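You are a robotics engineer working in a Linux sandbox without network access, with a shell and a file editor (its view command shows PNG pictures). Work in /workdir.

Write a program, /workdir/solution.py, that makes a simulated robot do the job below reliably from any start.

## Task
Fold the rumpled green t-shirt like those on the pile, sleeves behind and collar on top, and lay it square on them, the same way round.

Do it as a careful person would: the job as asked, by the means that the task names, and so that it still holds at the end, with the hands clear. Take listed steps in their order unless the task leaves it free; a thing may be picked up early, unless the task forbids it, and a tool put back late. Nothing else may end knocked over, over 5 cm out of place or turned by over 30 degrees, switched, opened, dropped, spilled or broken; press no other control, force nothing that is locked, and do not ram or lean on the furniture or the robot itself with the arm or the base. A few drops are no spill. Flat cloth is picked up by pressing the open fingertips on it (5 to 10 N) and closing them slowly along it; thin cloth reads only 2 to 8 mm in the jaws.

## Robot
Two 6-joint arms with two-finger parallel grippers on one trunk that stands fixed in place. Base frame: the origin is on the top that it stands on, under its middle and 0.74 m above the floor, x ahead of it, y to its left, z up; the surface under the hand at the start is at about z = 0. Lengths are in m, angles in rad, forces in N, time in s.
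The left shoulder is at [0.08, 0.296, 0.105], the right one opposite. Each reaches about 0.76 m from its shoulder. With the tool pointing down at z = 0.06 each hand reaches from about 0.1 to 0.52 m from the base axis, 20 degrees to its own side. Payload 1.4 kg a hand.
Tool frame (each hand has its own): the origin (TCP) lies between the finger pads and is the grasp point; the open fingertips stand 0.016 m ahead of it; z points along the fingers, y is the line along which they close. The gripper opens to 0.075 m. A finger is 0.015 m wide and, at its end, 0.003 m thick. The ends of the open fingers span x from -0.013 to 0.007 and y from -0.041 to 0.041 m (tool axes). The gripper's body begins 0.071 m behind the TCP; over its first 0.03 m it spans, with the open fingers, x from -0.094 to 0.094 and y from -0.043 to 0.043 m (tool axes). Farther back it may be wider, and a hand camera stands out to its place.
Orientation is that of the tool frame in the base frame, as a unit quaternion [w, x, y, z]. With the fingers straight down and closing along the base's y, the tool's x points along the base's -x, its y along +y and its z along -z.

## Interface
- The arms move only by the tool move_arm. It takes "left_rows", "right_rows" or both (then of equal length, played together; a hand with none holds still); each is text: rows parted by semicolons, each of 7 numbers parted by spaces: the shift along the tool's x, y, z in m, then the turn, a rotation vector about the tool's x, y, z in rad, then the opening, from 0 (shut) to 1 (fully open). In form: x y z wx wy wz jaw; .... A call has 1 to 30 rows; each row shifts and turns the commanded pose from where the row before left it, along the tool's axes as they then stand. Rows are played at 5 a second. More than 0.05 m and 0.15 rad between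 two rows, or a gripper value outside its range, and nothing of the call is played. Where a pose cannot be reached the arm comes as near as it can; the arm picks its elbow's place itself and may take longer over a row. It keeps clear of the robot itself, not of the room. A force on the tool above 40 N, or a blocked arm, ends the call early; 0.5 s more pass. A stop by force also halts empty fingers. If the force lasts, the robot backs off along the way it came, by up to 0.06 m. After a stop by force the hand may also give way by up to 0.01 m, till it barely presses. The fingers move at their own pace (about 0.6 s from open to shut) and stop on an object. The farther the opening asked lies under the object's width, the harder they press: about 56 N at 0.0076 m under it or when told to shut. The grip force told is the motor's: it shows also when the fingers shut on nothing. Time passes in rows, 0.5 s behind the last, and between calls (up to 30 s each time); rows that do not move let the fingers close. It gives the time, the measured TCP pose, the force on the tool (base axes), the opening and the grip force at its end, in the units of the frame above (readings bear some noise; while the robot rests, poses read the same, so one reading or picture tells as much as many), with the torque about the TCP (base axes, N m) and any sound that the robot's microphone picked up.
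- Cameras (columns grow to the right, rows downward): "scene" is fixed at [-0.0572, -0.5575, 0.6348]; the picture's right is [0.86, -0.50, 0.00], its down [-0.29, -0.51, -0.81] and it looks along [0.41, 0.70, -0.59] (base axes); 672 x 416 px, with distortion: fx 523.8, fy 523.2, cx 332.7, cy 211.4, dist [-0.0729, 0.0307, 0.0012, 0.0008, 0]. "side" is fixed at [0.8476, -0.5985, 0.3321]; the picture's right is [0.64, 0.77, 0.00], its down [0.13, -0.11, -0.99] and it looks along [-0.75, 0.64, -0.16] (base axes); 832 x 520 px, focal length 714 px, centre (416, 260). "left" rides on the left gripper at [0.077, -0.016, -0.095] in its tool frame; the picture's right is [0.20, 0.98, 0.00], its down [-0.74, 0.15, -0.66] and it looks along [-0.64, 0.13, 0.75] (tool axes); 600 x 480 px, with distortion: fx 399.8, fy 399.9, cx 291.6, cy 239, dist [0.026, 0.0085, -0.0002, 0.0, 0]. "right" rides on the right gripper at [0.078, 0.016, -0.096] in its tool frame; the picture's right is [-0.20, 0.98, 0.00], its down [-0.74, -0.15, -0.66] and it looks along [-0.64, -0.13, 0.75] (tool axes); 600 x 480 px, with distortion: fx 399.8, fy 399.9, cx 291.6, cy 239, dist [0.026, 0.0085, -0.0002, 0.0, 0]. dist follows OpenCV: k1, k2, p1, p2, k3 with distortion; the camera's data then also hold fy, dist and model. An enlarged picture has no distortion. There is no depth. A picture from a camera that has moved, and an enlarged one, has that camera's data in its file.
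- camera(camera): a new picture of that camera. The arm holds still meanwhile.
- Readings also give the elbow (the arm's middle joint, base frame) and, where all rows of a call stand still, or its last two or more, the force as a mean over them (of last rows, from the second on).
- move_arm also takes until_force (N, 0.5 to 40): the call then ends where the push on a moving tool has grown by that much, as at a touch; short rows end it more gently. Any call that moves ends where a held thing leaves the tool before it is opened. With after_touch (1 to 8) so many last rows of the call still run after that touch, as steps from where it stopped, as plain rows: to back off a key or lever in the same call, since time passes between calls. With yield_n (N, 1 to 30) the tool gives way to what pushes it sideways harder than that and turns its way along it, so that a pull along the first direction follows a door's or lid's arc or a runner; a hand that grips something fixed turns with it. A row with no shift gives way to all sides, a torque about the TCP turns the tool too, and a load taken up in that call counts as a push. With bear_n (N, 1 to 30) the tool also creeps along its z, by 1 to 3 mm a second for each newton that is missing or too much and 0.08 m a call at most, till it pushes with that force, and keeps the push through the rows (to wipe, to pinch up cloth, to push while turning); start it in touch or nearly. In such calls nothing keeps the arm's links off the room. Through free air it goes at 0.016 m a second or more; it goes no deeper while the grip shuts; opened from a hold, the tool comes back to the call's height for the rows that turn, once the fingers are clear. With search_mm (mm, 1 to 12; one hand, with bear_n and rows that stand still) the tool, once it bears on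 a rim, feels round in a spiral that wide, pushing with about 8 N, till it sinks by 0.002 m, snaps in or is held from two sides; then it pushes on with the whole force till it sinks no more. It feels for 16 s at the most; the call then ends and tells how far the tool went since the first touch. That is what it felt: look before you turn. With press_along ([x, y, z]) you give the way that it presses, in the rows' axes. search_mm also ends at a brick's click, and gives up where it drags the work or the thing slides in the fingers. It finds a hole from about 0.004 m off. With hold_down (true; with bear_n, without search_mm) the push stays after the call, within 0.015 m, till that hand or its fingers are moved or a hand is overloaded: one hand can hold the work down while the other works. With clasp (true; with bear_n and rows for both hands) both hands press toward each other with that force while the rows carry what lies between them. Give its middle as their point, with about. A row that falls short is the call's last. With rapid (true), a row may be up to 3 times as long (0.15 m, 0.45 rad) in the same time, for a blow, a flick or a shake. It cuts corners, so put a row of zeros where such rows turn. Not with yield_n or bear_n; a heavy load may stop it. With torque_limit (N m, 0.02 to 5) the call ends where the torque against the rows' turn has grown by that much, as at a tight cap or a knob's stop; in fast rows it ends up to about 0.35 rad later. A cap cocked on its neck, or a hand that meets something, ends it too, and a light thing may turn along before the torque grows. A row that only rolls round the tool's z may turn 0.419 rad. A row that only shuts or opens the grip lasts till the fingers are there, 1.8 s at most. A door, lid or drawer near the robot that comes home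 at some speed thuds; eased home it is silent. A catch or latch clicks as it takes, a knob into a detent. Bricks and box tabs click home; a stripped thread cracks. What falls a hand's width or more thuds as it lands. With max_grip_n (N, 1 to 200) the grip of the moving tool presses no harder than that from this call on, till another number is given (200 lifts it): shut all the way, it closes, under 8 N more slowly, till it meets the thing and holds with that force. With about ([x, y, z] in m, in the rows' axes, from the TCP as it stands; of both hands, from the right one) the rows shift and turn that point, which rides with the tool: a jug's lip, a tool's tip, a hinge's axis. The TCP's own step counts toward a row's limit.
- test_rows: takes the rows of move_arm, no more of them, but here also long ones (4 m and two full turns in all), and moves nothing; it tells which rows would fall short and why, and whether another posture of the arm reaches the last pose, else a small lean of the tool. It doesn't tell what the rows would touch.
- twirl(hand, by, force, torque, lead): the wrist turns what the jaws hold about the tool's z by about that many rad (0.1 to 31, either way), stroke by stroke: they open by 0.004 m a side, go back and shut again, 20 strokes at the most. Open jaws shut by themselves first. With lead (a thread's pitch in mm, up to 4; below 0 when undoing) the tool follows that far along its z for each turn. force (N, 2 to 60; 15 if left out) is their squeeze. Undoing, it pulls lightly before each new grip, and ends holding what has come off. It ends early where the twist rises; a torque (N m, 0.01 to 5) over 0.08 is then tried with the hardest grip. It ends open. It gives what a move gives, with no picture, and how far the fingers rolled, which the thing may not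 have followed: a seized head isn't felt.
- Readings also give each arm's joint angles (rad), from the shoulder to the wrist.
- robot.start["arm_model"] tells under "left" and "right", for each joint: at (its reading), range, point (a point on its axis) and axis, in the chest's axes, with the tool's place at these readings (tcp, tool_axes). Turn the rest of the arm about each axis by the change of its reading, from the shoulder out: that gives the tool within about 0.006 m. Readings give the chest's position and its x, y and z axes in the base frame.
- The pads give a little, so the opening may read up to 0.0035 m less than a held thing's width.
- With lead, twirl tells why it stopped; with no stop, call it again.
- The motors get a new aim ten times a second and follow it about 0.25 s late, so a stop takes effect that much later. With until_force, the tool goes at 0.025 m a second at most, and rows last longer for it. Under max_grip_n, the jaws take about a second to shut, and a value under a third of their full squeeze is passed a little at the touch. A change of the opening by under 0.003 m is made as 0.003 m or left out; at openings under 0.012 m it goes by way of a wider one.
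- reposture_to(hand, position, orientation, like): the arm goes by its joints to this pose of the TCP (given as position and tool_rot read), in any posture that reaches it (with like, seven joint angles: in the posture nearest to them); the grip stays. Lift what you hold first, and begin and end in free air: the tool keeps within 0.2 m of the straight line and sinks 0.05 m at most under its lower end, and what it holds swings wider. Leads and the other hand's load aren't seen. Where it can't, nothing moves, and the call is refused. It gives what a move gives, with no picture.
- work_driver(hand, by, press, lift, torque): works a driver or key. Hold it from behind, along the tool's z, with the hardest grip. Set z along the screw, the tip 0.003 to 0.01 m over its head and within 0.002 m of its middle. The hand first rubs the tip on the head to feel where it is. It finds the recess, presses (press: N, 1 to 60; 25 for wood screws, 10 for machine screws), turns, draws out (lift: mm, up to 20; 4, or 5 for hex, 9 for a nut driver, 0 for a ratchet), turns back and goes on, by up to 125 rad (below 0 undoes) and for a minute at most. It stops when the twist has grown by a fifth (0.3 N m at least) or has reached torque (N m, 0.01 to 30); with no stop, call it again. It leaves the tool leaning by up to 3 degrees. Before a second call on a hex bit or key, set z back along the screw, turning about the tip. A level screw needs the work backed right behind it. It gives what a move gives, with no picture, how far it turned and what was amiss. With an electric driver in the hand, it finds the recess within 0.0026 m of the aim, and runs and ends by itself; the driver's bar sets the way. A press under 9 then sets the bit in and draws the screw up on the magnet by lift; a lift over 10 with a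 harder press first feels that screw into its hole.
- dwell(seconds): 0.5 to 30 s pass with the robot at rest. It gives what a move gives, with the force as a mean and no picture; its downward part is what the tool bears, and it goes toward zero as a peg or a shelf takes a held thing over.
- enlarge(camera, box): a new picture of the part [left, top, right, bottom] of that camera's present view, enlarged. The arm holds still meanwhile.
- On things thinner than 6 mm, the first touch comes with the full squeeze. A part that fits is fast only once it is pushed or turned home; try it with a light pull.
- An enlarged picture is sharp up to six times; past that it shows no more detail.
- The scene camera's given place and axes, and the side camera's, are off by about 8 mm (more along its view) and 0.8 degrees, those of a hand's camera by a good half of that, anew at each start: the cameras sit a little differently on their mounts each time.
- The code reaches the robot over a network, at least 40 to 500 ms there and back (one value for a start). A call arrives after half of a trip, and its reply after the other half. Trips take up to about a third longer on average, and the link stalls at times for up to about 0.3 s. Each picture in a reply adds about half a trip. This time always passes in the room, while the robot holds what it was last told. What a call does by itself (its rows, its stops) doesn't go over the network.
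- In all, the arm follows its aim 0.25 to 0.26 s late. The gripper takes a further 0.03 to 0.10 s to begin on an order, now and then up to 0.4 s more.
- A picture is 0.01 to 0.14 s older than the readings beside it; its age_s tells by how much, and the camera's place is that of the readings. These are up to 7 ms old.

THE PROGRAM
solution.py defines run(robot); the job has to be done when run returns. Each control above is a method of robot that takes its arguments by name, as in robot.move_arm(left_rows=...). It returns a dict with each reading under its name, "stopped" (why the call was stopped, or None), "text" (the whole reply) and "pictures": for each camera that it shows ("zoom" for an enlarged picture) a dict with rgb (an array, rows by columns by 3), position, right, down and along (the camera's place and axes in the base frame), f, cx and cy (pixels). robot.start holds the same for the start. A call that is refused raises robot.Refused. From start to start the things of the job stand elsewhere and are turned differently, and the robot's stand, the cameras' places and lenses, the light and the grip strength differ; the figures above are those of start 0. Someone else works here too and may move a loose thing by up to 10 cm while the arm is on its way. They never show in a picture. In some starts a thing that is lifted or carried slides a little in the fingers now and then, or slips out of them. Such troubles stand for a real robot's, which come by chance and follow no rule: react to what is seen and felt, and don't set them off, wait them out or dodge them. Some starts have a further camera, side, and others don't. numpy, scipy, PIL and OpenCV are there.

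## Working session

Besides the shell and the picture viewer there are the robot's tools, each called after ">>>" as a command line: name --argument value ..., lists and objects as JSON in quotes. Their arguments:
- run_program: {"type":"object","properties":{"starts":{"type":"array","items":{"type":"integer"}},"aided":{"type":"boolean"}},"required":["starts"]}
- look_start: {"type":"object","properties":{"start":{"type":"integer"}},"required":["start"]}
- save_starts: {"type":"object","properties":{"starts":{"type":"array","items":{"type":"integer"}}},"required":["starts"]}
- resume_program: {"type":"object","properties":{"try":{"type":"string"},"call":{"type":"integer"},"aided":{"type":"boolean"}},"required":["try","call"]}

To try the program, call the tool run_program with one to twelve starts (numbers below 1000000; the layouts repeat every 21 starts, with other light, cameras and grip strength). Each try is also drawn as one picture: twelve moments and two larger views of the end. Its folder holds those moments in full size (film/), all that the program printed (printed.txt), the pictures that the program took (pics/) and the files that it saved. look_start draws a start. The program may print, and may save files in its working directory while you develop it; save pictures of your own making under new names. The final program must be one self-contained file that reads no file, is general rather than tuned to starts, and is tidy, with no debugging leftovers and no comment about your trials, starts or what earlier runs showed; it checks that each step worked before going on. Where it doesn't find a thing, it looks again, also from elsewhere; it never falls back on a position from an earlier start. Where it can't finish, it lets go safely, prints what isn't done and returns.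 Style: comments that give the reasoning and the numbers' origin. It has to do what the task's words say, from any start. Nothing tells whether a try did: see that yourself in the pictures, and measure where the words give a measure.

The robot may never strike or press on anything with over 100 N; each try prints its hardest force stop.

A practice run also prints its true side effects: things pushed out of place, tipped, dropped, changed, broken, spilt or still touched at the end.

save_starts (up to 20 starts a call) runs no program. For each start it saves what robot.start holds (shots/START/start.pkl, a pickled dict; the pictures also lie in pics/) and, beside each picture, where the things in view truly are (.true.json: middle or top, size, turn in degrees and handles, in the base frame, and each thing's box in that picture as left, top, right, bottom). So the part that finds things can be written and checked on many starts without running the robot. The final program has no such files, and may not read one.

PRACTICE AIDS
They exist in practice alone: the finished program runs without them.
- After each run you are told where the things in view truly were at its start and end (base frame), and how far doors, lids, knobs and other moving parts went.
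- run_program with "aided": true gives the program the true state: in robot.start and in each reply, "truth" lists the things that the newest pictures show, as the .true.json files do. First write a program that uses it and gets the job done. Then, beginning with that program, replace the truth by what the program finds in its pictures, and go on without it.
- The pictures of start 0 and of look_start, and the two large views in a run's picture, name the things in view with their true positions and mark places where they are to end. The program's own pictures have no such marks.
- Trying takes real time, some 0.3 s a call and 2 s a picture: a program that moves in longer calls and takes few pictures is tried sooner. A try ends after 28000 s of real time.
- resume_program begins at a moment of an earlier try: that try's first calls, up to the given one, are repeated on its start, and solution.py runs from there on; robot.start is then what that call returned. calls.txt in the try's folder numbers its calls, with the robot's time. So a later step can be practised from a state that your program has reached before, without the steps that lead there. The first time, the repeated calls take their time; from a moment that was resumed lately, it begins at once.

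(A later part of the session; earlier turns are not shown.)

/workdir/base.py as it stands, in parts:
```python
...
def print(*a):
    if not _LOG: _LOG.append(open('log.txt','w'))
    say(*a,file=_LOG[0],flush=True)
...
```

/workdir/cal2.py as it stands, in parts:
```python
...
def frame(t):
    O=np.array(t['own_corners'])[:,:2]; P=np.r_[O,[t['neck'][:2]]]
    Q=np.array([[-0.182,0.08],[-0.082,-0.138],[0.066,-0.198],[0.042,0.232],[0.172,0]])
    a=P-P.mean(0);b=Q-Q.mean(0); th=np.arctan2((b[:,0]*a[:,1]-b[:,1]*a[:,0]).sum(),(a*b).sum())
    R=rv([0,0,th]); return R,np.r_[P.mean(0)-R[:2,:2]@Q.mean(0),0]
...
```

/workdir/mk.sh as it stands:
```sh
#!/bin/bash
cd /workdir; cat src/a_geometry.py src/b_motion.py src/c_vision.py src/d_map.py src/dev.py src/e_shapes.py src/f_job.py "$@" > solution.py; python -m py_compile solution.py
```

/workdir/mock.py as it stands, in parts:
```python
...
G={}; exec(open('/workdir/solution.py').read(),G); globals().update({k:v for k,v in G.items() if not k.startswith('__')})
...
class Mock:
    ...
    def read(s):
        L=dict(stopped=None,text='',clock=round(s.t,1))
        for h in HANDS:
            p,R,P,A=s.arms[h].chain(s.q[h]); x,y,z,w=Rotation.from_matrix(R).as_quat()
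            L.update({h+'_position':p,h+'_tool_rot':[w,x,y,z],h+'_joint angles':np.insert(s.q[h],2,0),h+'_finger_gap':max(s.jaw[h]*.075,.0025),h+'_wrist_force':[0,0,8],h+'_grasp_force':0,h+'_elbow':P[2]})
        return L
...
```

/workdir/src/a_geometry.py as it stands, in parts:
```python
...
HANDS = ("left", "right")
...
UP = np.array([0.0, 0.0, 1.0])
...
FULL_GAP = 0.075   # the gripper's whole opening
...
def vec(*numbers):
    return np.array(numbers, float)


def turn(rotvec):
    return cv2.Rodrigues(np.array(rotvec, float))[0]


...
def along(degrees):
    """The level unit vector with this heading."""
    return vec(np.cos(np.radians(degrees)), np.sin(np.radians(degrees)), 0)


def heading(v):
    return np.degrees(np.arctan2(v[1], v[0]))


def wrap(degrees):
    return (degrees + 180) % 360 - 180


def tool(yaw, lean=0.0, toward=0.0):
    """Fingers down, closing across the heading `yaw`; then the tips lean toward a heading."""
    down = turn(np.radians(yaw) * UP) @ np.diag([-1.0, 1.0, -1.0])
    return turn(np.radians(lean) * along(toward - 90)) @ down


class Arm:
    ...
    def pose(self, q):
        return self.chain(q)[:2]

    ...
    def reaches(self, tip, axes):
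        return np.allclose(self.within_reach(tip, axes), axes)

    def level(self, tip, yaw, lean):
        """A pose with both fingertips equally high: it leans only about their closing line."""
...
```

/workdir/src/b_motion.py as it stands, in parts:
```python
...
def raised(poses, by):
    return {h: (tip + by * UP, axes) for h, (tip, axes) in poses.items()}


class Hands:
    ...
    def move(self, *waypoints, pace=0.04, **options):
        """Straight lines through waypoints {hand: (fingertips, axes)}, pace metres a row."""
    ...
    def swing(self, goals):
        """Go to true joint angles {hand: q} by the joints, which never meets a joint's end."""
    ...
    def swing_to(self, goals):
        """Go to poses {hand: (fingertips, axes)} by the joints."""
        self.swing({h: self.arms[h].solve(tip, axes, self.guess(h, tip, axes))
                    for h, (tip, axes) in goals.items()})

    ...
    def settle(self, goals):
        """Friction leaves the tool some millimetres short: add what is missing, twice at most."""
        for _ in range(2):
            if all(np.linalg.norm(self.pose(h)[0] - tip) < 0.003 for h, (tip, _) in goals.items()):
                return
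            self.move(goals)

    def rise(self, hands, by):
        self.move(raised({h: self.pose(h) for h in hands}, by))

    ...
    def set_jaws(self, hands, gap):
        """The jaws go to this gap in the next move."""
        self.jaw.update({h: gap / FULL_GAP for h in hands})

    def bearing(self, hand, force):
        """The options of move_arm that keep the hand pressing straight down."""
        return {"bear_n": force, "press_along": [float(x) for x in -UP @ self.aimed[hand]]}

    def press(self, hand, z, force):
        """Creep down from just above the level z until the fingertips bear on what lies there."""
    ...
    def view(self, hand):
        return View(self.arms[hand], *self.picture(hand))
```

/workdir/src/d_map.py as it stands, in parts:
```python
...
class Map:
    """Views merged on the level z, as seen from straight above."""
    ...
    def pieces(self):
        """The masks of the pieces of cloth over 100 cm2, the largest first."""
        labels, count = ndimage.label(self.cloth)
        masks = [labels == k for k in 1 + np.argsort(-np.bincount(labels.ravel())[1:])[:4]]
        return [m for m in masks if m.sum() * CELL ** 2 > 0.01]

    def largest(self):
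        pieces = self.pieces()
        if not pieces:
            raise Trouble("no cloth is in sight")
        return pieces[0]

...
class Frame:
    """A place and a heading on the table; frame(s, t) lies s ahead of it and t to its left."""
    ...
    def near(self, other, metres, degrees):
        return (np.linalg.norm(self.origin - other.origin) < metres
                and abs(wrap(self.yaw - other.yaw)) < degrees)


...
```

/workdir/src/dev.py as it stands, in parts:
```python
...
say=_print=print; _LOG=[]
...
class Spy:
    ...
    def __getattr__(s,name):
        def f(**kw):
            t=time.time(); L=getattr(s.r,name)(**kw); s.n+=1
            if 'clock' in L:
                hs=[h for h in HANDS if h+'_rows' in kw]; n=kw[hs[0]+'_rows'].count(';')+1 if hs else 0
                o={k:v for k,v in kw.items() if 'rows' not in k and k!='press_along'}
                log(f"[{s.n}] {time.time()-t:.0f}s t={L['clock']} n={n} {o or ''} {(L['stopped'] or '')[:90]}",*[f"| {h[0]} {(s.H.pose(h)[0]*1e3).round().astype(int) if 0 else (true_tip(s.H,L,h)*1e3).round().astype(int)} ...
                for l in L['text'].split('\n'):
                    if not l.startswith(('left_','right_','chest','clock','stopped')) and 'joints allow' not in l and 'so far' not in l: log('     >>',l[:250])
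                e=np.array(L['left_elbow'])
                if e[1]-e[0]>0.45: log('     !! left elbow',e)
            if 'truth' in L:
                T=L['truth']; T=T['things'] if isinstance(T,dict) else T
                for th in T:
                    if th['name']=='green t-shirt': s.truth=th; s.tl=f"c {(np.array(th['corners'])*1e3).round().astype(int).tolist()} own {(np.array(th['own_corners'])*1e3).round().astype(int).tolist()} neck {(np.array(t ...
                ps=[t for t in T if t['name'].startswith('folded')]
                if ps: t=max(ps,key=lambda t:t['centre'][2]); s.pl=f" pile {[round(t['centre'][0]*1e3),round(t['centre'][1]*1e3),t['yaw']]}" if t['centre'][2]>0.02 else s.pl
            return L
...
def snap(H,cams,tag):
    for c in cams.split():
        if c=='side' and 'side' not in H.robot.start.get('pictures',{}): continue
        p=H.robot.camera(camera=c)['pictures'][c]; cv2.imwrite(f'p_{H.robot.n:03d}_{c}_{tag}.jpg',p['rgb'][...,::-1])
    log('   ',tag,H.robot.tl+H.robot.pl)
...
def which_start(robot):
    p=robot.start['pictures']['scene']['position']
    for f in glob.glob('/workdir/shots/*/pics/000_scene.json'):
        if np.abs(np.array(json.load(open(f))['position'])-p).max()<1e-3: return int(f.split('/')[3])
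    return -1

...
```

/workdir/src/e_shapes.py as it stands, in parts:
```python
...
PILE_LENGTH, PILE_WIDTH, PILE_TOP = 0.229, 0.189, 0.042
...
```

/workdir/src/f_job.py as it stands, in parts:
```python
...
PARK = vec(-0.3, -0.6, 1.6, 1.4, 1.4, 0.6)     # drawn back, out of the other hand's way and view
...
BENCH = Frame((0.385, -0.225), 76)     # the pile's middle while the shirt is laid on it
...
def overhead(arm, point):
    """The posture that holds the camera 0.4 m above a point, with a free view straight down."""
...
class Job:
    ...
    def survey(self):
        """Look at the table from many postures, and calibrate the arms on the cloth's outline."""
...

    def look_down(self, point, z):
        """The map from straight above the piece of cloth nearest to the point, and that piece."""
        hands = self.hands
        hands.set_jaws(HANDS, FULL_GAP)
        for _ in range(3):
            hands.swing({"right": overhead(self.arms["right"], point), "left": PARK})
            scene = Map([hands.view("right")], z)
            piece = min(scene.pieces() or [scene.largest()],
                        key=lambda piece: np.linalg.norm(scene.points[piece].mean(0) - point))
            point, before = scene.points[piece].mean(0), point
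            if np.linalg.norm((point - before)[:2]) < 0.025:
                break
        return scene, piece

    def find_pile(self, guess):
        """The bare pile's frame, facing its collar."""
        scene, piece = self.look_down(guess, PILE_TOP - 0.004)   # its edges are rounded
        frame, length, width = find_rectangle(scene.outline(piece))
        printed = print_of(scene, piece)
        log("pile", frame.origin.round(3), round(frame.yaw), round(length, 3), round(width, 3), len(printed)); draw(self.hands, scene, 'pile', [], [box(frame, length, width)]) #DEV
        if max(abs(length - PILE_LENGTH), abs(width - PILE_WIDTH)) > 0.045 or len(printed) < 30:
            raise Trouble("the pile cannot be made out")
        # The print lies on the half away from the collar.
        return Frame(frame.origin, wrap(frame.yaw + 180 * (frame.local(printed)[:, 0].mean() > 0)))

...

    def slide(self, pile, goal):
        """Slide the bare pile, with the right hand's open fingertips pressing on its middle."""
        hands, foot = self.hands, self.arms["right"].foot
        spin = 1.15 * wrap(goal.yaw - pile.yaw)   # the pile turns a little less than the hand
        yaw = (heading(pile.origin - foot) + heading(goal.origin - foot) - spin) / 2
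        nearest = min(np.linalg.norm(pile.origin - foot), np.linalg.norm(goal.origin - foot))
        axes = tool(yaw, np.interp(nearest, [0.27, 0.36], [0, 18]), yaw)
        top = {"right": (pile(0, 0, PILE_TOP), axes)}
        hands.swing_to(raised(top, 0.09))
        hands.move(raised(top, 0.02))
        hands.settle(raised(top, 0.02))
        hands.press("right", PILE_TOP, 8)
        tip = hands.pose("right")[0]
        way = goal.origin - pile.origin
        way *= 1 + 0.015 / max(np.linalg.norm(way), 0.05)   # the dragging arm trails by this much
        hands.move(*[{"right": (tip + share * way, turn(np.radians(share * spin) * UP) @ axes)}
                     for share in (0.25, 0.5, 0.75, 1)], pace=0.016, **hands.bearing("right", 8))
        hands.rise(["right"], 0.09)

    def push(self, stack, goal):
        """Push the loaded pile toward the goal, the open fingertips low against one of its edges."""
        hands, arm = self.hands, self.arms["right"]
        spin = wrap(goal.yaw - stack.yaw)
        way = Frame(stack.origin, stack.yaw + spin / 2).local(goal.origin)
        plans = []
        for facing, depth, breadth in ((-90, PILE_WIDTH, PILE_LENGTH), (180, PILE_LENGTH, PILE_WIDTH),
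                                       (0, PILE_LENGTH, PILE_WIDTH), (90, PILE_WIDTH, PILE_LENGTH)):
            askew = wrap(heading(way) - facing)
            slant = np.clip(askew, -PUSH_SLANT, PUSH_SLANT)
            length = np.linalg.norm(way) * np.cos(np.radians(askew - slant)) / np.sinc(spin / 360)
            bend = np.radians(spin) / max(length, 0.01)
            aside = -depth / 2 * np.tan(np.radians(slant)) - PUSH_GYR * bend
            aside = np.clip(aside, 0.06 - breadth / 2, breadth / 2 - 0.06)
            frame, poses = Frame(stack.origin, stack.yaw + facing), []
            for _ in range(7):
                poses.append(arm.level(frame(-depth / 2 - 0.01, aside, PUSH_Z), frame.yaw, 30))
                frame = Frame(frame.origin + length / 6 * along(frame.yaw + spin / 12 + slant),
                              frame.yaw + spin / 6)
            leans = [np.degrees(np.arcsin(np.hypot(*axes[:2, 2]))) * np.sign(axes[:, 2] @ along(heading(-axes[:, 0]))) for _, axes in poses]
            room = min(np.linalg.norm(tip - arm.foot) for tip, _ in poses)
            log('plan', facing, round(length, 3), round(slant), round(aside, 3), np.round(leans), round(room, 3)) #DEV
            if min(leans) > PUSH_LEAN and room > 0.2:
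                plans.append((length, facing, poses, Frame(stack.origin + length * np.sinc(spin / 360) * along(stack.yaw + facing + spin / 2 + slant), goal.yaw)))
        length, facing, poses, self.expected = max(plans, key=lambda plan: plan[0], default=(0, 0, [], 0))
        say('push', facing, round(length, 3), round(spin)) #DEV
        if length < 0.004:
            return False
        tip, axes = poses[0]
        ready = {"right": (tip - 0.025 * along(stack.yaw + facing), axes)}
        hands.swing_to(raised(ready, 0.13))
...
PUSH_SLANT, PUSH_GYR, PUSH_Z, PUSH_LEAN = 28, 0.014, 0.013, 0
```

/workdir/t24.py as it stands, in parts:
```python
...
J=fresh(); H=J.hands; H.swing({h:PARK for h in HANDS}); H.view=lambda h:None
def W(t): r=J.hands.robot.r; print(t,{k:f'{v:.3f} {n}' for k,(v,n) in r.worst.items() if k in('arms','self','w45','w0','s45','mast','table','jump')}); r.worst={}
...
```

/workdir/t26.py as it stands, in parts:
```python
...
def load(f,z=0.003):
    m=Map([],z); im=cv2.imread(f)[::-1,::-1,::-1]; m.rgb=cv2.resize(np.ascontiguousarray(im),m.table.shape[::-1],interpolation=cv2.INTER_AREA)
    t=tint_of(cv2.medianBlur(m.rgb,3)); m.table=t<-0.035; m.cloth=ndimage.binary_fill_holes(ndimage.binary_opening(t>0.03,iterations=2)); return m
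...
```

```bash
cd /workdir && python - <<'E'
import re
s=open('src/f_job.py').read()
old=s[s.index('    def look_down(self'):s.index('    def find_pile(self')]
new='''    def look_down(self, point, z):
        """The map from straight above the piece of cloth nearest to the point, and that piece."""
        hands = self.hands
        hands.set_jaws(HANDS, FULL_GAP)
        for _ in range(3):
            views = []
            for aside in (-0.15, 0.15):   # each of the two shows what a finger hides in the other
                posture = overhead(self.arms["right"], point) + vec(0, 0, 0, 0, aside, 0)
                hands.swing({"right": posture, "left": PARK})
                views.append(hands.view("right"))
            scene = Map(views, z)
            piece = min(scene.pieces() or [scene.largest()],
                        key=lambda piece: np.linalg.norm(scene.points[piece].mean(0) - point))
            point, before = scene.points[piece].mean(0), point
            if np.linalg.norm((point - before)[:2]) < 0.03:
                break
        return scene, piece

'''
s=s.replace(old,new)
old=s[s.index('    def slide(self'):s.index('    def push(self')]
new='''    def slide(self, pile, goal):
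        """Slide the bare pile, with the right hand's open fingertips pressing on its middle."""
        hands, foot = self.hands, self.arms["right"].foot
        spin = wrap(goal.yaw - pile.yaw)
        yaw = (heading(pile.origin - foot) + heading(goal.origin - foot) - spin) / 2
        nearest = min(np.linalg.norm(pile.origin - foot), np.linalg.norm(goal.origin - foot))
        axes = tool(yaw, np.interp(nearest, [0.27, 0.36], [0, 18]), yaw)
        top = {"right": (pile(0, 0, PILE_TOP), axes)}
        hands.swing_to(raised(top, 0.09))
        hands.move(raised(top, 0.02))
        hands.settle(raised(top, 0.02))
        hands.press("right", PILE_TOP, 8)
        # Two fingertips can turn the pile only while it slides, by about a degree in 5 mm.
        # If the way is too short for that, it is made longer by a step back and forth.
        way = goal.origin - pile.origin
        spare = max(SLIDE_RATE * abs(spin) - np.linalg.norm(way), 0) / 2
        ahead = along(heading(way)) if np.linalg.norm(way) > 0.05 else along(BENCH.yaw)
        stops = [way, way - spare * ahead, way + 0.012 * ahead]   # the dragging arm trails by 0.012 m
        gone = np.cumsum(np.linalg.norm(np.diff([0 * way] + stops, axis=0), axis=1))
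        tip = hands.pose("right")[0]
        hands.move(*[{"right": (tip + stop, turn(np.radians(share * spin) * UP) @ axes)}
                     for stop, share in zip(stops, gone / gone[-1])], pace=0.016, **hands.bearing("right", 8))
        hands.rise(["right"], 0.09)

'''
s=s.replace(old,new)
s=s.replace('''            aside = np.clip(aside, 0.06 - breadth / 2, breadth / 2 - 0.06)
''','''            flat = FLATFACE and facing in (180, 90)
            margin = 0.025 if flat else PUSH_MARGIN
            aside = np.clip(aside, margin - breadth / 2, breadth / 2 - margin)
''').replace('''                poses.append(arm.level(frame(-depth / 2 - 0.01, aside, PUSH_Z), frame.yaw, 30))
''','''                if flat: poses.append((frame(-depth / 2 - 0.041, aside, PUSH_Z), tool(wrap(frame.yaw + (90 if facing == 180 else -90)))))
                else: poses.append(arm.level(frame(-depth / 2 - 0.01, aside, PUSH_Z), frame.yaw + LEAD * np.sign(spin) * (facing == 180), 30))
''').replace("if min(leans) > PUSH_LEAN and room > 0.2:","if (all(arm.reaches(*p) for p in poses[1:]) if flat else min(leans) > PUSH_LEAN) and room > 0.2:")
s+="\nSLIDE_RATE, FLATFACE, PUSH_MARGIN, LEAD = 0.005, 0, 0.06, 0\n"
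open('src/f_job.py','w').write(s)
d=open('src/dev.py').read()
d=d.replace("if ps: t=max","if ps: s.both={int(t['centre'][2]>0.02):[round(t['centre'][0]*1e3),round(t['centre'][1]*1e3),round(t['yaw']+90)] for t in ps}\n                if ps: t=max")
open('src/dev.py','w').write(d)
E
cat > src/z_pile.py <<'E'
def run(robot):
    robot = Spy(robot); J = Job(robot); H = robot.H = J.hands; k = which_start(robot)
    V = json.load(open('/workdir/variants.json')); vs = V.get(str(k), [{}])
    try:
        scene = J.survey(); guess = scene.points[scene.pieces()[1]].mean(0)
        pile = home = J.find_pile(guess); say('home', (home.origin*1e3).round(), round(home.yaw), robot.both)
        for v in vs:
            say(v); globals().update(v)
            for _ in range(3):
                J.slide(pile, BENCH); pile = J.find_pile(BENCH.origin); say(' slid', (pile.origin*1e3).round(), round(pile.yaw), robot.both)
                if pile.near(BENCH, 0.016, 6): break
            for _ in range(2):
                if pile.near(home, 0.008, 4) or not J.push(pile, home): break
                pile = J.find_pile(J.expected.origin); say(' pushed', (pile.origin*1e3).round(), round(pile.yaw), robot.both)
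    except Exception as e:
        import traceback; say('TROUBLE', traceback.format_exc()[-400:]); snap(H, 'scene', 'trouble')
    H.swing({h: PARK for h in HANDS})
E
cat > t28.py <<'E'
exec(open('/workdir/t24.py').read().split("if __name__")[0])
W('')
for fl in (0,1):
  G['FLATFACE']=fl
  for c,a in (((.506,-.296),46),((.541,-.331),46),((.298,-.417),1),((.198,-.517),1)):
    P=Frame(c,a)
    for d in (-.15,.15): H.swing({"right": overhead(H.arms["right"], P.origin)+vec(0,0,0,0,d,0)})
    W('look'); J.slide(P,BENCH); W('slide')
    H.swing({"right": overhead(H.arms["right"], BENCH.origin)}); J.push(BENCH,P); W('push'); print(J.expected.origin)
E
./mk.sh src/z_pile.py; python t28.py; python - <<'E'
import glob,json,numpy as np
# where the shirt lies relative to the bench, per layout
for k in range(21):
    T=json.load(open(f'/workdir/shots/{k}/pics/000_scene.true.json')); T=T['things'] if isinstance(T,dict) else T
    s=[t for t in T if t['name']=='green t-shirt'][0]; print(k,np.round(s['corners'],2)[:,:2].tolist())
E
```

```text
1 {'l': [243, 302, 309], 'r': [243, -301, 309]} ['w45 -0.045 lw2']
 {'jump': '-0.118 r', 'arms': '0.391 cam/cam', 'w45': '-0.045 lw2', 's45': '0.115 lelbow', 'w0': '0.093 rw2', 'table': '0.103 rupper', 'mast': '0.189 lelbow', 'self': '0.070 r'}
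look {'jump': '-0.113 r', 'arms': '0.383 cam/cam', 'w45': '0.111 lbody', 's45': '0.115 lelbow', 'w0': '0.062 rbody', 'table': '0.103 lupper', 'mast': '0.189 lelbow', 'self': '0.106 l'}
5 {'r': [503, -295, 78]} ['w0 0.006 rw2']
6 {'r': [503, -295, 20]} ['w0 0.006 rw2']
7 {'r': [503, -295, 20]} ['w0 0.006 rw2']
slide {'jump': '-0.218 r', 'arms': '0.422 cam/elbow', 'w45': '0.111 lbody', 's45': '0.115 lelbow', 'w0': '0.006 rw2', 'table': '0.034 rfinger', 'mast': '0.189 lelbow', 'self': '0.097 r'}
push {'jump': '-0.189 r', 'arms': '0.265 cam/cam', 'w45': '0.111 lbody', 's45': '0.115 lelbow', 'w0': '0.077 rw2', 'table': '0.037 rfinger', 'mast': '0.083 rcam', 'self': '0.093 r'}
[ 0.506 -0.296  0.   ]
look {'jump': '-0.100 r', 'arms': '0.318 body/cam', 'w45': '0.111 lbody', 's45': '0.115 lelbow', 'w0': '0.027 rbody', 'table': '0.103 lupper', 'mast': '0.189 lelbow', 'self': '0.106 l'}
17 {'r': [535, -330, 147]} ['w0 0.002 rbody']
18 {'r': [537, -330, 77]} ['w0 -0.021 rw2']
19 {'r': [537, -330, 19]} ['w0 -0.021 rw2']
20 {'r': [537, -330, 19]} ['w0 -0.021 rw2']
21 {'r': [372, -219, 20]} ['w0 -0.008 rw2']
slide {'jump': '-0.233 r', 'arms': '0.422 cam/elbow', 'w45': '0.111 lbody', 's45': '0.115 lelbow', 'w0': '-0.021 rw2', 'table': '0.033 rfinger', 'mast': '0.189 lelbow', 'self': '0.096 r'}
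push {'jump': '-0.150 r', 'arms': '0.268 cam/cam', 'w45': '0.111 lbody', 's45': '0.115 lelbow', 'w0': '0.048 rw2', 'table': '0.037 rfinger', 'mast': '0.086 rcam', 'self': '0.092 r'}
[ 0.541 -0.331  0.   ]
look {'jump': '-0.100 r', 'arms': '0.369 body/cam', 'w45': '0.111 lbody', 's45': '0.115 lelbow', 'w0': '0.068 rw2', 'table': '0.103 lupper', 'mast': '0.149 relbow', 'self': '0.106 l'}
slide {'jump': '-0.228 r', 'arms': '0.386 cam/elbow', 'w45': '0.111 lbody', 's45': '0.115 lelbow', 'w0': '0.085 rw2', 'table': '0.035 rfinger', 'mast': '0.157 relbow', 'self': '0.068 r'}
push {'jump': '-0.115 r', 'arms': '0.296 body/cam', 'w45': '0.111 lbody', 's45': '0.115 lelbow', 'w0': '0.021 rcam', 'table': '0.043 rfinger', 'mast': '0.189 lelbow', 'self': '0.078 r'}
[ 0.298 -0.417  0.   ]
look {'jump': '-0.111 r', 'arms': '0.347 cam/elbow', 'w45': '0.111 lbody', 's45': '0.115 lelbow', 'w0': '0.109 rcam', 'table': '0.103 lupper', 'mast': '0.133 relbow', 'self': '0.106 l'}
slide {'jump': '-0.230 r', 'arms': '0.355 cam/elbow', 'w45': '0.111 lbody', 's45': '0.115 lelbow', 'w0': '0.082 rw2', 'table': '0.035 rfinger', 'mast': '0.139 relbow', 'self': '0.041 r'}
push {'jump': '-0.128 r', 'arms': '0.284 body/cam', 'w45': '0.111 lbody', 's45': '0.115 lelbow', 'w0': '0.041 rw2', 'table': '0.043 rfinger', 'mast': '0.189 lelbow', 'self': '0.080 r'}
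[ 0.198 -0.517  0.   ]
look {'jump': '-0.100 r', 'arms': '0.473 cam/elbow', 'w45': '0.111 lbody', 's45': '0.115 lelbow', 'w0': '0.062 rbody', 'table': '0.103 lupper', 'mast': '0.189 lelbow', 'self': '0.106 l'}
61 {'r': [503, -296, 78]} ['w0 0.006 rw2']
62 {'r': [503, -296, 20]} ['w0 0.006 rw2']
63 {'r': [503, -296, 20]} ['w0 0.006 rw2']
slide {'jump': '-0.218 r', 'arms': '0.422 cam/elbow', 'w45': '0.111 lbody', 's45': '0.115 lelbow', 'w0': '0.006 rw2', 'table': '0.034 rfinger', 'mast': '0.189 lelbow', 'self': '0.097 r'}
push {'jump': '-0.146 r', 'arms': '0.265 cam/cam', 'w45': '0.111 lbody', 's45': '0.115 lelbow', 'w0': '0.077 rw2', 'table': '0.037 rfinger', 'mast': '0.083 rcam', 'self': '0.093 r'}
[ 0.506 -0.296  0.   ]
look {'jump': '-0.100 r', 'arms': '0.318 body/cam', 'w45': '0.111 lbody', 's45': '0.115 lelbow', 'w0': '0.027 rbody', 'table': '0.103 lupper', 'mast': '0.189 lelbow', 'self': '0.106 l'}
73 {'r': [535, -330, 147]} ['w0 0.002 rbody']
74 {'r': [537, -330, 77]} ['w0 -0.021 rw2']
75 {'r': [537, -330, 19]} ['w0 -0.021 rw2']
76 {'r': [537, -330, 19]} ['w0 -0.021 rw2']
77 {'r': [372, -219, 20]} ['w0 -0.008 rw2']
slide {'jump': '-0.233 r', 'arms': '0.422 cam/elbow', 'w45': '0.111 lbody', 's45': '0.115 lelbow', 'w0': '-0.021 rw2', 'table': '0.033 rfinger', 'mast': '0.189 lelbow', 'self': '0.096 r'}
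push {'jump': '-0.150 r', 'arms': '0.268 cam/cam', 'w45': '0.111 lbody', 's45': '0.115 lelbow', 'w0': '0.048 rw2', 'table': '0.037 rfinger', 'mast': '0.086 rcam', 'self': '0.092 r'}
[ 0.541 -0.331  0.   ]
look {'jump': '-0.100 r', 'arms': '0.369 body/cam', 'w45': '0.111 lbody', 's45': '0.115 lelbow', 'w0': '0.068 rw2', 'table': '0.103 lupper', 'mast': '0.149 relbow', 'self': '0.106 l'}
slide {'jump': '-0.228 r', 'arms': '0.386 cam/elbow', 'w45': '0.111 lbody', 's45': '0.115 lelbow', 'w0': '0.085 rw2', 'table': '0.035 rfinger', 'mast': '0.157 relbow', 'self': '0.068 r'}
push {'jump': '-0.146 r', 'arms': '0.265 cam/cam', 'w45': '0.111 lbody', 's45': '0.115 lelbow', 'w0': '0.024 rw2', 'table': '0.037 rfinger', 'mast': '0.083 rcam', 'self': '0.078 r'}
[ 0.41651407 -0.39503472  0.        ]
look {'jump': '-0.117 r', 'arms': '0.347 cam/elbow', 'w45': '0.111 lbody', 's45': '0.115 lelbow', 'w0': '0.081 rw2', 'table': '0.103 lupper', 'mast': '0.133 relbow', 'self': '0.106 l'}
slide {'jump': '-0.230 r', 'arms': '0.355 cam/elbow', 'w45': '0.111 lbody', 's45': '0.115 lelbow', 'w0': '0.082 rw2', 'table': '0.035 rfinger', 'mast': '0.139 relbow', 'self': '0.041 r'}
108 {'r': [420, -440, 29]} ['w0 0.000 rw2']
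push {'jump': '-0.141 r', 'arms': '0.278 body/cam', 'w45': '0.111 lbody', 's45': '0.115 lelbow', 'w0': '0.000 rw2', 'table': '0.044 rfinger', 'mast': '0.189 lelbow', 'self': '0.080 r'}
[ 0.198 -0.517  0.   ]
0 [[0.17, 0.25], [0.05, 0.01], [0.4, -0.13], [0.43, 0.1]]
1 [[0.13, 0.27], [0.04, 0.02], [0.4, -0.08], [0.4, 0.16]]
2 [[0.44, 0.13], [0.17, 0.1], [0.23, -0.26], [0.45, -0.16]]
3 [[0.42, 0.16], [0.16, 0.14], [0.21, -0.23], [0.43, -0.14]]
4 [[0.22, 0.27], [0.05, 0.07], [0.34, -0.16], [0.43, 0.06]]
5 [[0.11, 0.19], [0.04, -0.06], [0.4, -0.14], [0.39, 0.09]]
6 [[0.21, 0.25], [0.09, 0.02], [0.43, -0.14], [0.47, 0.09]]
7 [[0.22, 0.26], [0.04, 0.06], [0.33, -0.16], [0.43, 0.05]]
8 [[0.11, 0.16], [0.06, -0.1], [0.42, -0.15], [0.39, 0.08]]
9 [[0.34, 0.11], [0.09, 0.06], [0.19, -0.3], [0.39, -0.18]]
10 [[0.38, 0.25], [0.14, 0.16], [0.29, -0.18], [0.47, -0.03]]
11 [[0.15, 0.12], [0.08, -0.14], [0.44, -0.22], [0.43, 0.02]]
12 [[0.08, 0.13], [0.03, -0.13], [0.4, -0.17], [0.36, 0.07]]
13 [[0.12, 0.15], [0.03, -0.1], [0.39, -0.2], [0.39, 0.03]]
14 [[0.21, 0.3], [0.04, 0.1], [0.33, -0.13], [0.42, 0.09]]
15 [[0.18, 0.24], [0.07, 0.01], [0.41, -0.14], [0.44, 0.1]]
16 [[0.44, 0.18], [0.17, 0.17], [0.22, -0.2], [0.43, -0.11]]
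17 [[0.34, 0.06], [0.11, -0.07], [0.31, -0.38], [0.47, -0.21]]
18 [[0.12, 0.17], [0.01, -0.07], [0.35, -0.2], [0.38, 0.03]]
19 [[0.36, 0.27], [0.13, 0.14], [0.33, -0.17], [0.49, 0.0]]
20 [[0.15, 0.26], [0.04, 0.02], [0.38, -0.12], [0.41, 0.12]]
```

```bash
cd /workdir && cat > src/z_pile.py <<'E'
def run(robot):
    global BENCH
    robot = Spy(robot); J = Job(robot); H = robot.H = J.hands; k = which_start(robot)
    V = json.load(open('/workdir/variants.json')); vs = V.get(str(k), [{}]); BENCH = Frame((0.375, -0.295), 76)
    try:
        scene = J.survey(); guess = scene.points[scene.pieces()[1]].mean(0)
        pile = home = J.find_pile(guess); say('home', (home.origin*1e3).round(), round(home.yaw), robot.both)
        for v in vs:
            say(v); globals().update(FLATFACE=0, PUSH_MARGIN=.06, LEAD=0, PUSH_Z=.013, PUSH_GYR=.02, PUSH_LEAN=-4); globals().update(v)
            home = Frame(BENCH.origin + vec(-0.087, -0.192, 0), 1)
            for _ in range(3):
                J.slide(pile, BENCH); pile = J.find_pile(BENCH.origin); say(' slid', (pile.origin*1e3).round(), round(pile.yaw), robot.both)
                if pile.near(BENCH, 0.016, 6): break
            for _ in range(1):
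                if pile.near(home, 0.008, 4) or not J.push(pile, home): break
                pile = J.find_pile(J.expected.origin); say(' pushed', (pile.origin*1e3).round(), round(pile.yaw), robot.both)
    except Exception as e:
        import traceback; say('TROUBLE', traceback.format_exc()[-400:]); snap(H, 'scene', 'trouble')
    H.swing({h: PARK for h in HANDS})
E
cat > variants.json <<'E'
{"3":[{},{"LEAD":12},{"FLATFACE":1,"PUSH_GYR":0.012}],
"10":[{"LEAD":12},{"FLATFACE":1,"PUSH_GYR":0.016},{}],
"16":[{"FLATFACE":1,"PUSH_GYR":0.012},{},{"PUSH_Z":0.005}],
"19":[{"PUSH_Z":0.005},{"FLATFACE":1,"PUSH_GYR":0.02},{"LEAD":12}],
"24":[{"PUSH_Z":0.028},{"PUSH_MARGIN":0.048},{"FLATFACE":1,"PUSH_GYR":0.016,"PUSH_Z":0.005}],
"31":[{"PUSH_MARGIN":0.048},{"PUSH_Z":0.028},{"LEAD":25}]}
E
./mk.sh src/z_pile.py
```

```text
(no output)
```

>>> run_program --starts '[3,10,16,19,24,31]' --aided true

```text
start 3: the program ran to its end; ended at 120 s after 63 calls; force stops 0; side effects: tee pile was pushed out of place; picture: runs/033_start3/film.png
truly, at the start (base frame, m): green t-shirt middle [0.274, -0.023, 0.009], its own corners (two of the hem, then the upper outer ends) [[0.162, 0.141, 0.002], [0.131, -0.097, 0.002], [0.224, -0.226, 0.002], [0.432, 0.151, 0.003]], the middle of its top edge [0.42, -0.115, 0.002], 64% lying open; folded green t-shirt middle [0.298, -0.417, 0.031], turned -89.0 degrees; folded green t-shirt middle [0.309, -0.424, 0.01], turned -91.0 degrees
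truly, at the end (base frame, m): green t-shirt middle [0.274, -0.023, 0.009], its own corners (two of the hem, then the upper outer ends) [[0.162, 0.141, 0.002], [0.131, -0.097, 0.002], [0.224, -0.226, 0.002], [0.432, 0.151, 0.003]], the middle of its top edge [0.42, -0.115, 0.002], 64% lying open; folded green t-shirt middle [0.373, -0.297, 0.031], turned -39.0 degrees; folded green t-shirt middle [0.383, -0.301, 0.01], turned -42.0 degrees
home [ 286. -425.    0.] 2 {1: [298, -417, 1], 0: [309, -424, -1]}
{}
TROUBLE back (most recent call last):
  File "solution.py", line 1120, in run
    J.slide(pile, BENCH); pile = J.find_pile(BENCH.origin); say(' slid', (pile.origin*1e3).round(), round(pile.yaw), robot.both)
                                 ~~~~~~~~~~~^^^^^^^^^^^^^^
  File "solution.py", line 834, in find_pile
    raise Trouble("the pile cannot be made out")
<run_path>.Trouble: the pile cannot be made out

start 10: the program ran to its end; ended at 218 s after 128 calls; force stops 0; side effects: tee pile was pushed out of place; picture: runs/033_start10/film.png
truly, at the start (base frame, m): green t-shirt middle [0.291, 0.029, 0.009], its own corners (two of the hem, then the upper outer ends) [[0.136, 0.155, 0.002], [0.176, -0.082, 0.002], [0.302, -0.179, 0.002], [0.392, 0.242, 0.003]], the middle of its top edge [0.457, -0.016, 0.002], 64% lying open; folded green t-shirt middle [0.298, -0.417, 0.031], turned -89.0 degrees; folded green t-shirt middle [0.309, -0.424, 0.01], turned -91.0 degrees
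truly, at the end (base frame, m): green t-shirt middle [0.291, 0.029, 0.009], its own corners (two of the hem, then the upper outer ends) [[0.136, 0.155, 0.002], [0.176, -0.082, 0.002], [0.305, -0.165, 0.001], [0.392, 0.242, 0.002]], the middle of its top edge [0.457, -0.016, 0.002], 63% lying open; folded green t-shirt middle [0.353, -0.309, 0.031], turned -46.0 degrees; folded green t-shirt middle [0.362, -0.275, 0.01], turned -22.0 degrees
home [ 299. -421.    0.] 1 {1: [298, -417, 1], 0: [309, -424, -1]}
{'LEAD': 12}
 slid [ 363. -311.    0.] 51 {1: [357, -303, 51], 0: [367, -304, 48]}
 slid [ 370. -301.    0.] 58 {1: [364, -293, 57], 0: [372, -294, 54]}
 slid [ 364. -224.    0.] 109 {1: [369, -289, 61], 0: [377, -290, 58]}
push 180 0.319 -108
 pushed [ 292. -399.    0.] 7 {1: [282, -402, -1], 0: [315, -388, 23]}
{'FLATFACE': 1, 'PUSH_GYR': 0.016}
TROUBLE back (most recent call last):
  File "solution.py", line 1120, in run
    J.slide(pile, BENCH); pile = J.find_pile(BENCH.origin); say(' slid', (pile.origin*1e3).round(), round(pile.yaw), robot.both)
                                 ~~~~~~~~~~~^^^^^^^^^^^^^^
  File "solution.py", line 834, in find_pile
    raise Trouble("the pile cannot be made out")
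<run_path>.Trouble: the pile cannot be made out

start 16: the program ran to its end; ended at 186 s after 100 calls; force stops 0; side effects: tee pile was pushed out of place; picture: runs/033_start16/film.png
truly, at the start (base frame, m): green t-shirt middle [0.282, 0.003, 0.009], its own corners (two of the hem, then the upper outer ends) [[0.173, 0.17, 0.002], [0.138, -0.067, 0.002], [0.227, -0.199, 0.002], [0.444, 0.174, 0.003]], the middle of its top edge [0.425, -0.092, 0.002], 64% lying open; folded green t-shirt middle [0.298, -0.417, 0.031], turned -89.0 degrees; folded green t-shirt middle [0.309, -0.424, 0.01], turned -91.0 degrees
truly, at the end (base frame, m): green t-shirt middle [0.282, 0.003, 0.009], its own corners (two of the hem, then the upper outer ends) [[0.173, 0.17, 0.002], [0.138, -0.067, 0.002], [0.227, -0.199, 0.002], [0.444, 0.174, 0.003]], the middle of its top edge [0.425, -0.092, 0.002], 64% lying open; folded green t-shirt middle [0.362, -0.291, 0.031], turned -33.0 degrees; folded green t-shirt middle [0.37, -0.292, 0.01], turned -36.0 degrees
home [ 309. -424.    0.] 1 {1: [298, -417, 1], 0: [309, -424, -1]}
{'FLATFACE': 1, 'PUSH_GYR': 0.012}
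 slid [ 357. -253.    0.] 106 {1: [352, -298, 56], 0: [360, -299, 53]}
 slid [ 365. -344.    0.] 35 {1: [352, -335, 36], 0: [363, -341, 33]}
 slid [ 364. -235.    0.] 110 {1: [362, -291, 57], 0: [370, -292, 54]}
push -90 0.22 -109
TROUBLE  ~~~~~~~~~^^^^^^^^^^^^^^^^^^^^^^^^^^^^^^^^^^^^^^^^^^^^^^^^^^^^^^^
  File "solution.py", line 200, in play
    self.call({h: rows[h][first:first + 30] for h in rows}, **options)
    ~~~~~~~~~^^^^^^^^^^^^^^^^^^^^^^^^^^^^^^^^^^^^^^^^^^^^^^^^^^^^^^^^^
  File "solution.py", line 182, in call
    raise Trouble(self.now["stopped"] or "a pose was out of reach")
<run_path>.Trouble: a pose was out of reach

start 19: the program ran to its end; ended at 137 s after 80 calls; force stops 0; side effects: tee pile was pushed out of place; picture: runs/033_start19/film.png
truly, at the start (base frame, m): green t-shirt middle [0.3, 0.038, 0.009], its own corners (two of the hem, then the upper outer ends) [[0.129, 0.14, 0.002], [0.202, -0.089, 0.002], [0.341, -0.167, 0.002], [0.37, 0.263, 0.003]], the middle of its top edge [0.471, 0.017, 0.002], 64% lying open; folded green t-shirt middle [0.298, -0.417, 0.031], turned -89.0 degrees; folded green t-shirt middle [0.309, -0.424, 0.01], turned -91.0 degrees
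truly, at the end (base frame, m): green t-shirt middle [0.34, -0.269, 0.012], its own corners (two of the hem, then the upper outer ends) [[0.268, -0.409, 0.002], [0.454, -0.322, 0.002], [0.5, -0.184, 0.001], [0.117, -0.261, 0.002]], the middle of its top edge [0.323, -0.125, 0.01], 48% lying open; folded green t-shirt middle [0.408, -0.443, 0.031], turned -65.0 degrees; folded green t-shirt middle [0.421, -0.442, 0.01], turned -67.0 degrees
home [ 290. -430.    0.] 2 {1: [298, -417, 1], 0: [309, -424, -1]}
{'PUSH_Z': 0.005}
 slid [291.  -1.   0.] -53 {1: [367, -288, 52], 0: [375, -288, 50]}
TROUBLE back (most recent call last):
  File "solution.py", line 1120, in run
    J.slide(pile, BENCH); pile = J.find_pile(BENCH.origin); say(' slid', (pile.origin*1e3).round(), round(pile.yaw), robot.both)
                                 ~~~~~~~~~~~^^^^^^^^^^^^^^
  File "solution.py", line 834, in find_pile
    raise Trouble("the pile cannot be made out")
<run_path>.Trouble: the pile cannot be made out

start 24: the program ran to its end; ended at 97 s after 59 calls; force stops 0; side effects: tee pile was pushed out of place; picture: runs/033_start24/film.png
truly, at the start (base frame, m): green t-shirt middle [0.274, -0.023, 0.009], its own corners (two of the hem, then the upper outer ends) [[0.162, 0.141, 0.002], [0.131, -0.097, 0.002], [0.224, -0.226, 0.002], [0.432, 0.151, 0.003]], the middle of its top edge [0.42, -0.115, 0.002], 64% lying open; folded green t-shirt middle [0.298, -0.417, 0.031], turned -89.0 degrees; folded green t-shirt middle [0.309, -0.424, 0.01], turned -91.0 degrees
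truly, at the end (base frame, m): green t-shirt middle [0.274, -0.023, 0.009], its own corners (two of the hem, then the upper outer ends) [[0.162, 0.141, 0.002], [0.131, -0.097, 0.002], [0.224, -0.226, 0.002], [0.432, 0.151, 0.003]], the middle of its top edge [0.42, -0.115, 0.002], 64% lying open; folded green t-shirt middle [0.374, -0.293, 0.031], turned -38.0 degrees; folded green t-shirt middle [0.382, -0.292, 0.01], turned -40.0 degrees
home [ 287. -425.    0.] 1 {1: [298, -417, 1], 0: [309, -424, -1]}
{'PUSH_Z': 0.028}
TROUBLE back (most recent call last):
  File "solution.py", line 1120, in run
    J.slide(pile, BENCH); pile = J.find_pile(BENCH.origin); say(' slid', (pile.origin*1e3).round(), round(pile.yaw), robot.both)
                                 ~~~~~~~~~~~^^^^^^^^^^^^^^
  File "solution.py", line 834, in find_pile
    raise Trouble("the pile cannot be made out")
<run_path>.Trouble: the pile cannot be made out

start 31: the program ran to its end; ended at 358 s after 209 calls; force stops 0; side effects: tee pile was pushed out of place; tee pile was pushed out of place; picture: runs/033_start31/film.png
truly, at the start (base frame, m): green t-shirt middle [0.291, 0.029, 0.009], its own corners (two of the hem, then the upper outer ends) [[0.136, 0.155, 0.002], [0.176, -0.082, 0.002], [0.302, -0.179, 0.002], [0.392, 0.242, 0.003]], the middle of its top edge [0.457, -0.016, 0.002], 64% lying open; folded green t-shirt middle [0.298, -0.417, 0.031], turned -89.0 degrees; folded green t-shirt middle [0.309, -0.424, 0.01], turned -91.0 degrees
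truly, at the end (base frame, m): green t-shirt middle [0.291, 0.029, 0.009], its own corners (two of the hem, then the upper outer ends) [[0.136, 0.155, 0.002], [0.176, -0.082, 0.002], [0.302, -0.179, 0.002], [0.392, 0.242, 0.003]], the middle of its top edge [0.457, -0.016, 0.002], 64% lying open; folded green t-shirt middle [0.314, -0.375, 0.031], turned 148.0 degrees; folded green t-shirt middle [0.371, -0.447, 0.01], turned -130.0 degrees
home [ 299. -418.    0.] 2 {1: [298, -417, 1], 0: [309, -424, -1]}
{'PUSH_MARGIN': 0.048}
 slid [ 366. -308.    0.] 52 {1: [361, -304, 52], 0: [370, -304, 49]}
 slid [ 373. -301.    0.] 59 {1: [368, -296, 58], 0: [375, -294, 56]}
 slid [ 379. -297.    0.] 63 {1: [373, -291, 62], 0: [380, -289, 59]}
push 180 0.221 -62
 pushed [ 245. -428.    0.] -4 {1: [234, -427, -1], 0: [261, -433, -1]}
{'PUSH_Z': 0.028}
 slid [ 353. -308.    0.] 47 {1: [343, -309, 46], 0: [361, -297, 46]}
 slid [ 365. -300.    0.] 57 {1: [356, -302, 56], 0: [370, -286, 56]}
 slid [ 371. -299.    0.] 63 {1: [363, -300, 61], 0: [375, -282, 61]}
push 180 0.215 -62
 pushed [ 328. -350.    0.] 53 {1: [294, -378, -38], 0: [371, -324, 46]}
{'LEAD': 25}
 slid [ 366. -297.    0.] 63 {1: [335, -329, -28], 0: [399, -262, 56]}
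 slid [ 369. -298.    0.] 64 {1: [339, -331, -26], 0: [401, -262, 57]}
 slid [ 371. -297.    0.] 65 {1: [342, -330, -26], 0: [403, -260, 58]}
push 180 0.218 -64
 pushed [ 349. -402.    0.] -32 {1: [314, -375, 238], 0: [371, -447, -40]}
```

```bash
cd /workdir && python - <<'E'
import cv2,glob,numpy as np
fs=sorted(glob.glob('runs/032_start2/p_*side_push.jpg'))+sorted(glob.glob('runs/032_start2/p_*side_over.jpg'))
ims=[cv2.imread(f) for f in fs]
crops=[ims[1][300:520,560:800],ims[2][280:500,590:830],ims[0][260:480,560:800]]
a=np.hstack([cv2.resize(c,None,fx=2.2,fy=2.2,interpolation=cv2.INTER_CUBIC) for c in crops]); a=np.clip((a/255.)**0.55*255,0,255).astype(np.uint8)
b=cv2.imread('start0/pics/000_side.png'); b=np.clip((b/255.)**0.55*255,0,255).astype(np.uint8); b=cv2.resize(b[100:400,:],(a.shape[1],int(300*a.shape[1]/832)),interpolation=cv2.INTER_CUBIC)
cv2.imwrite('v/a.png',np.vstack([a,b]))
E
```

```text
(no output)
```

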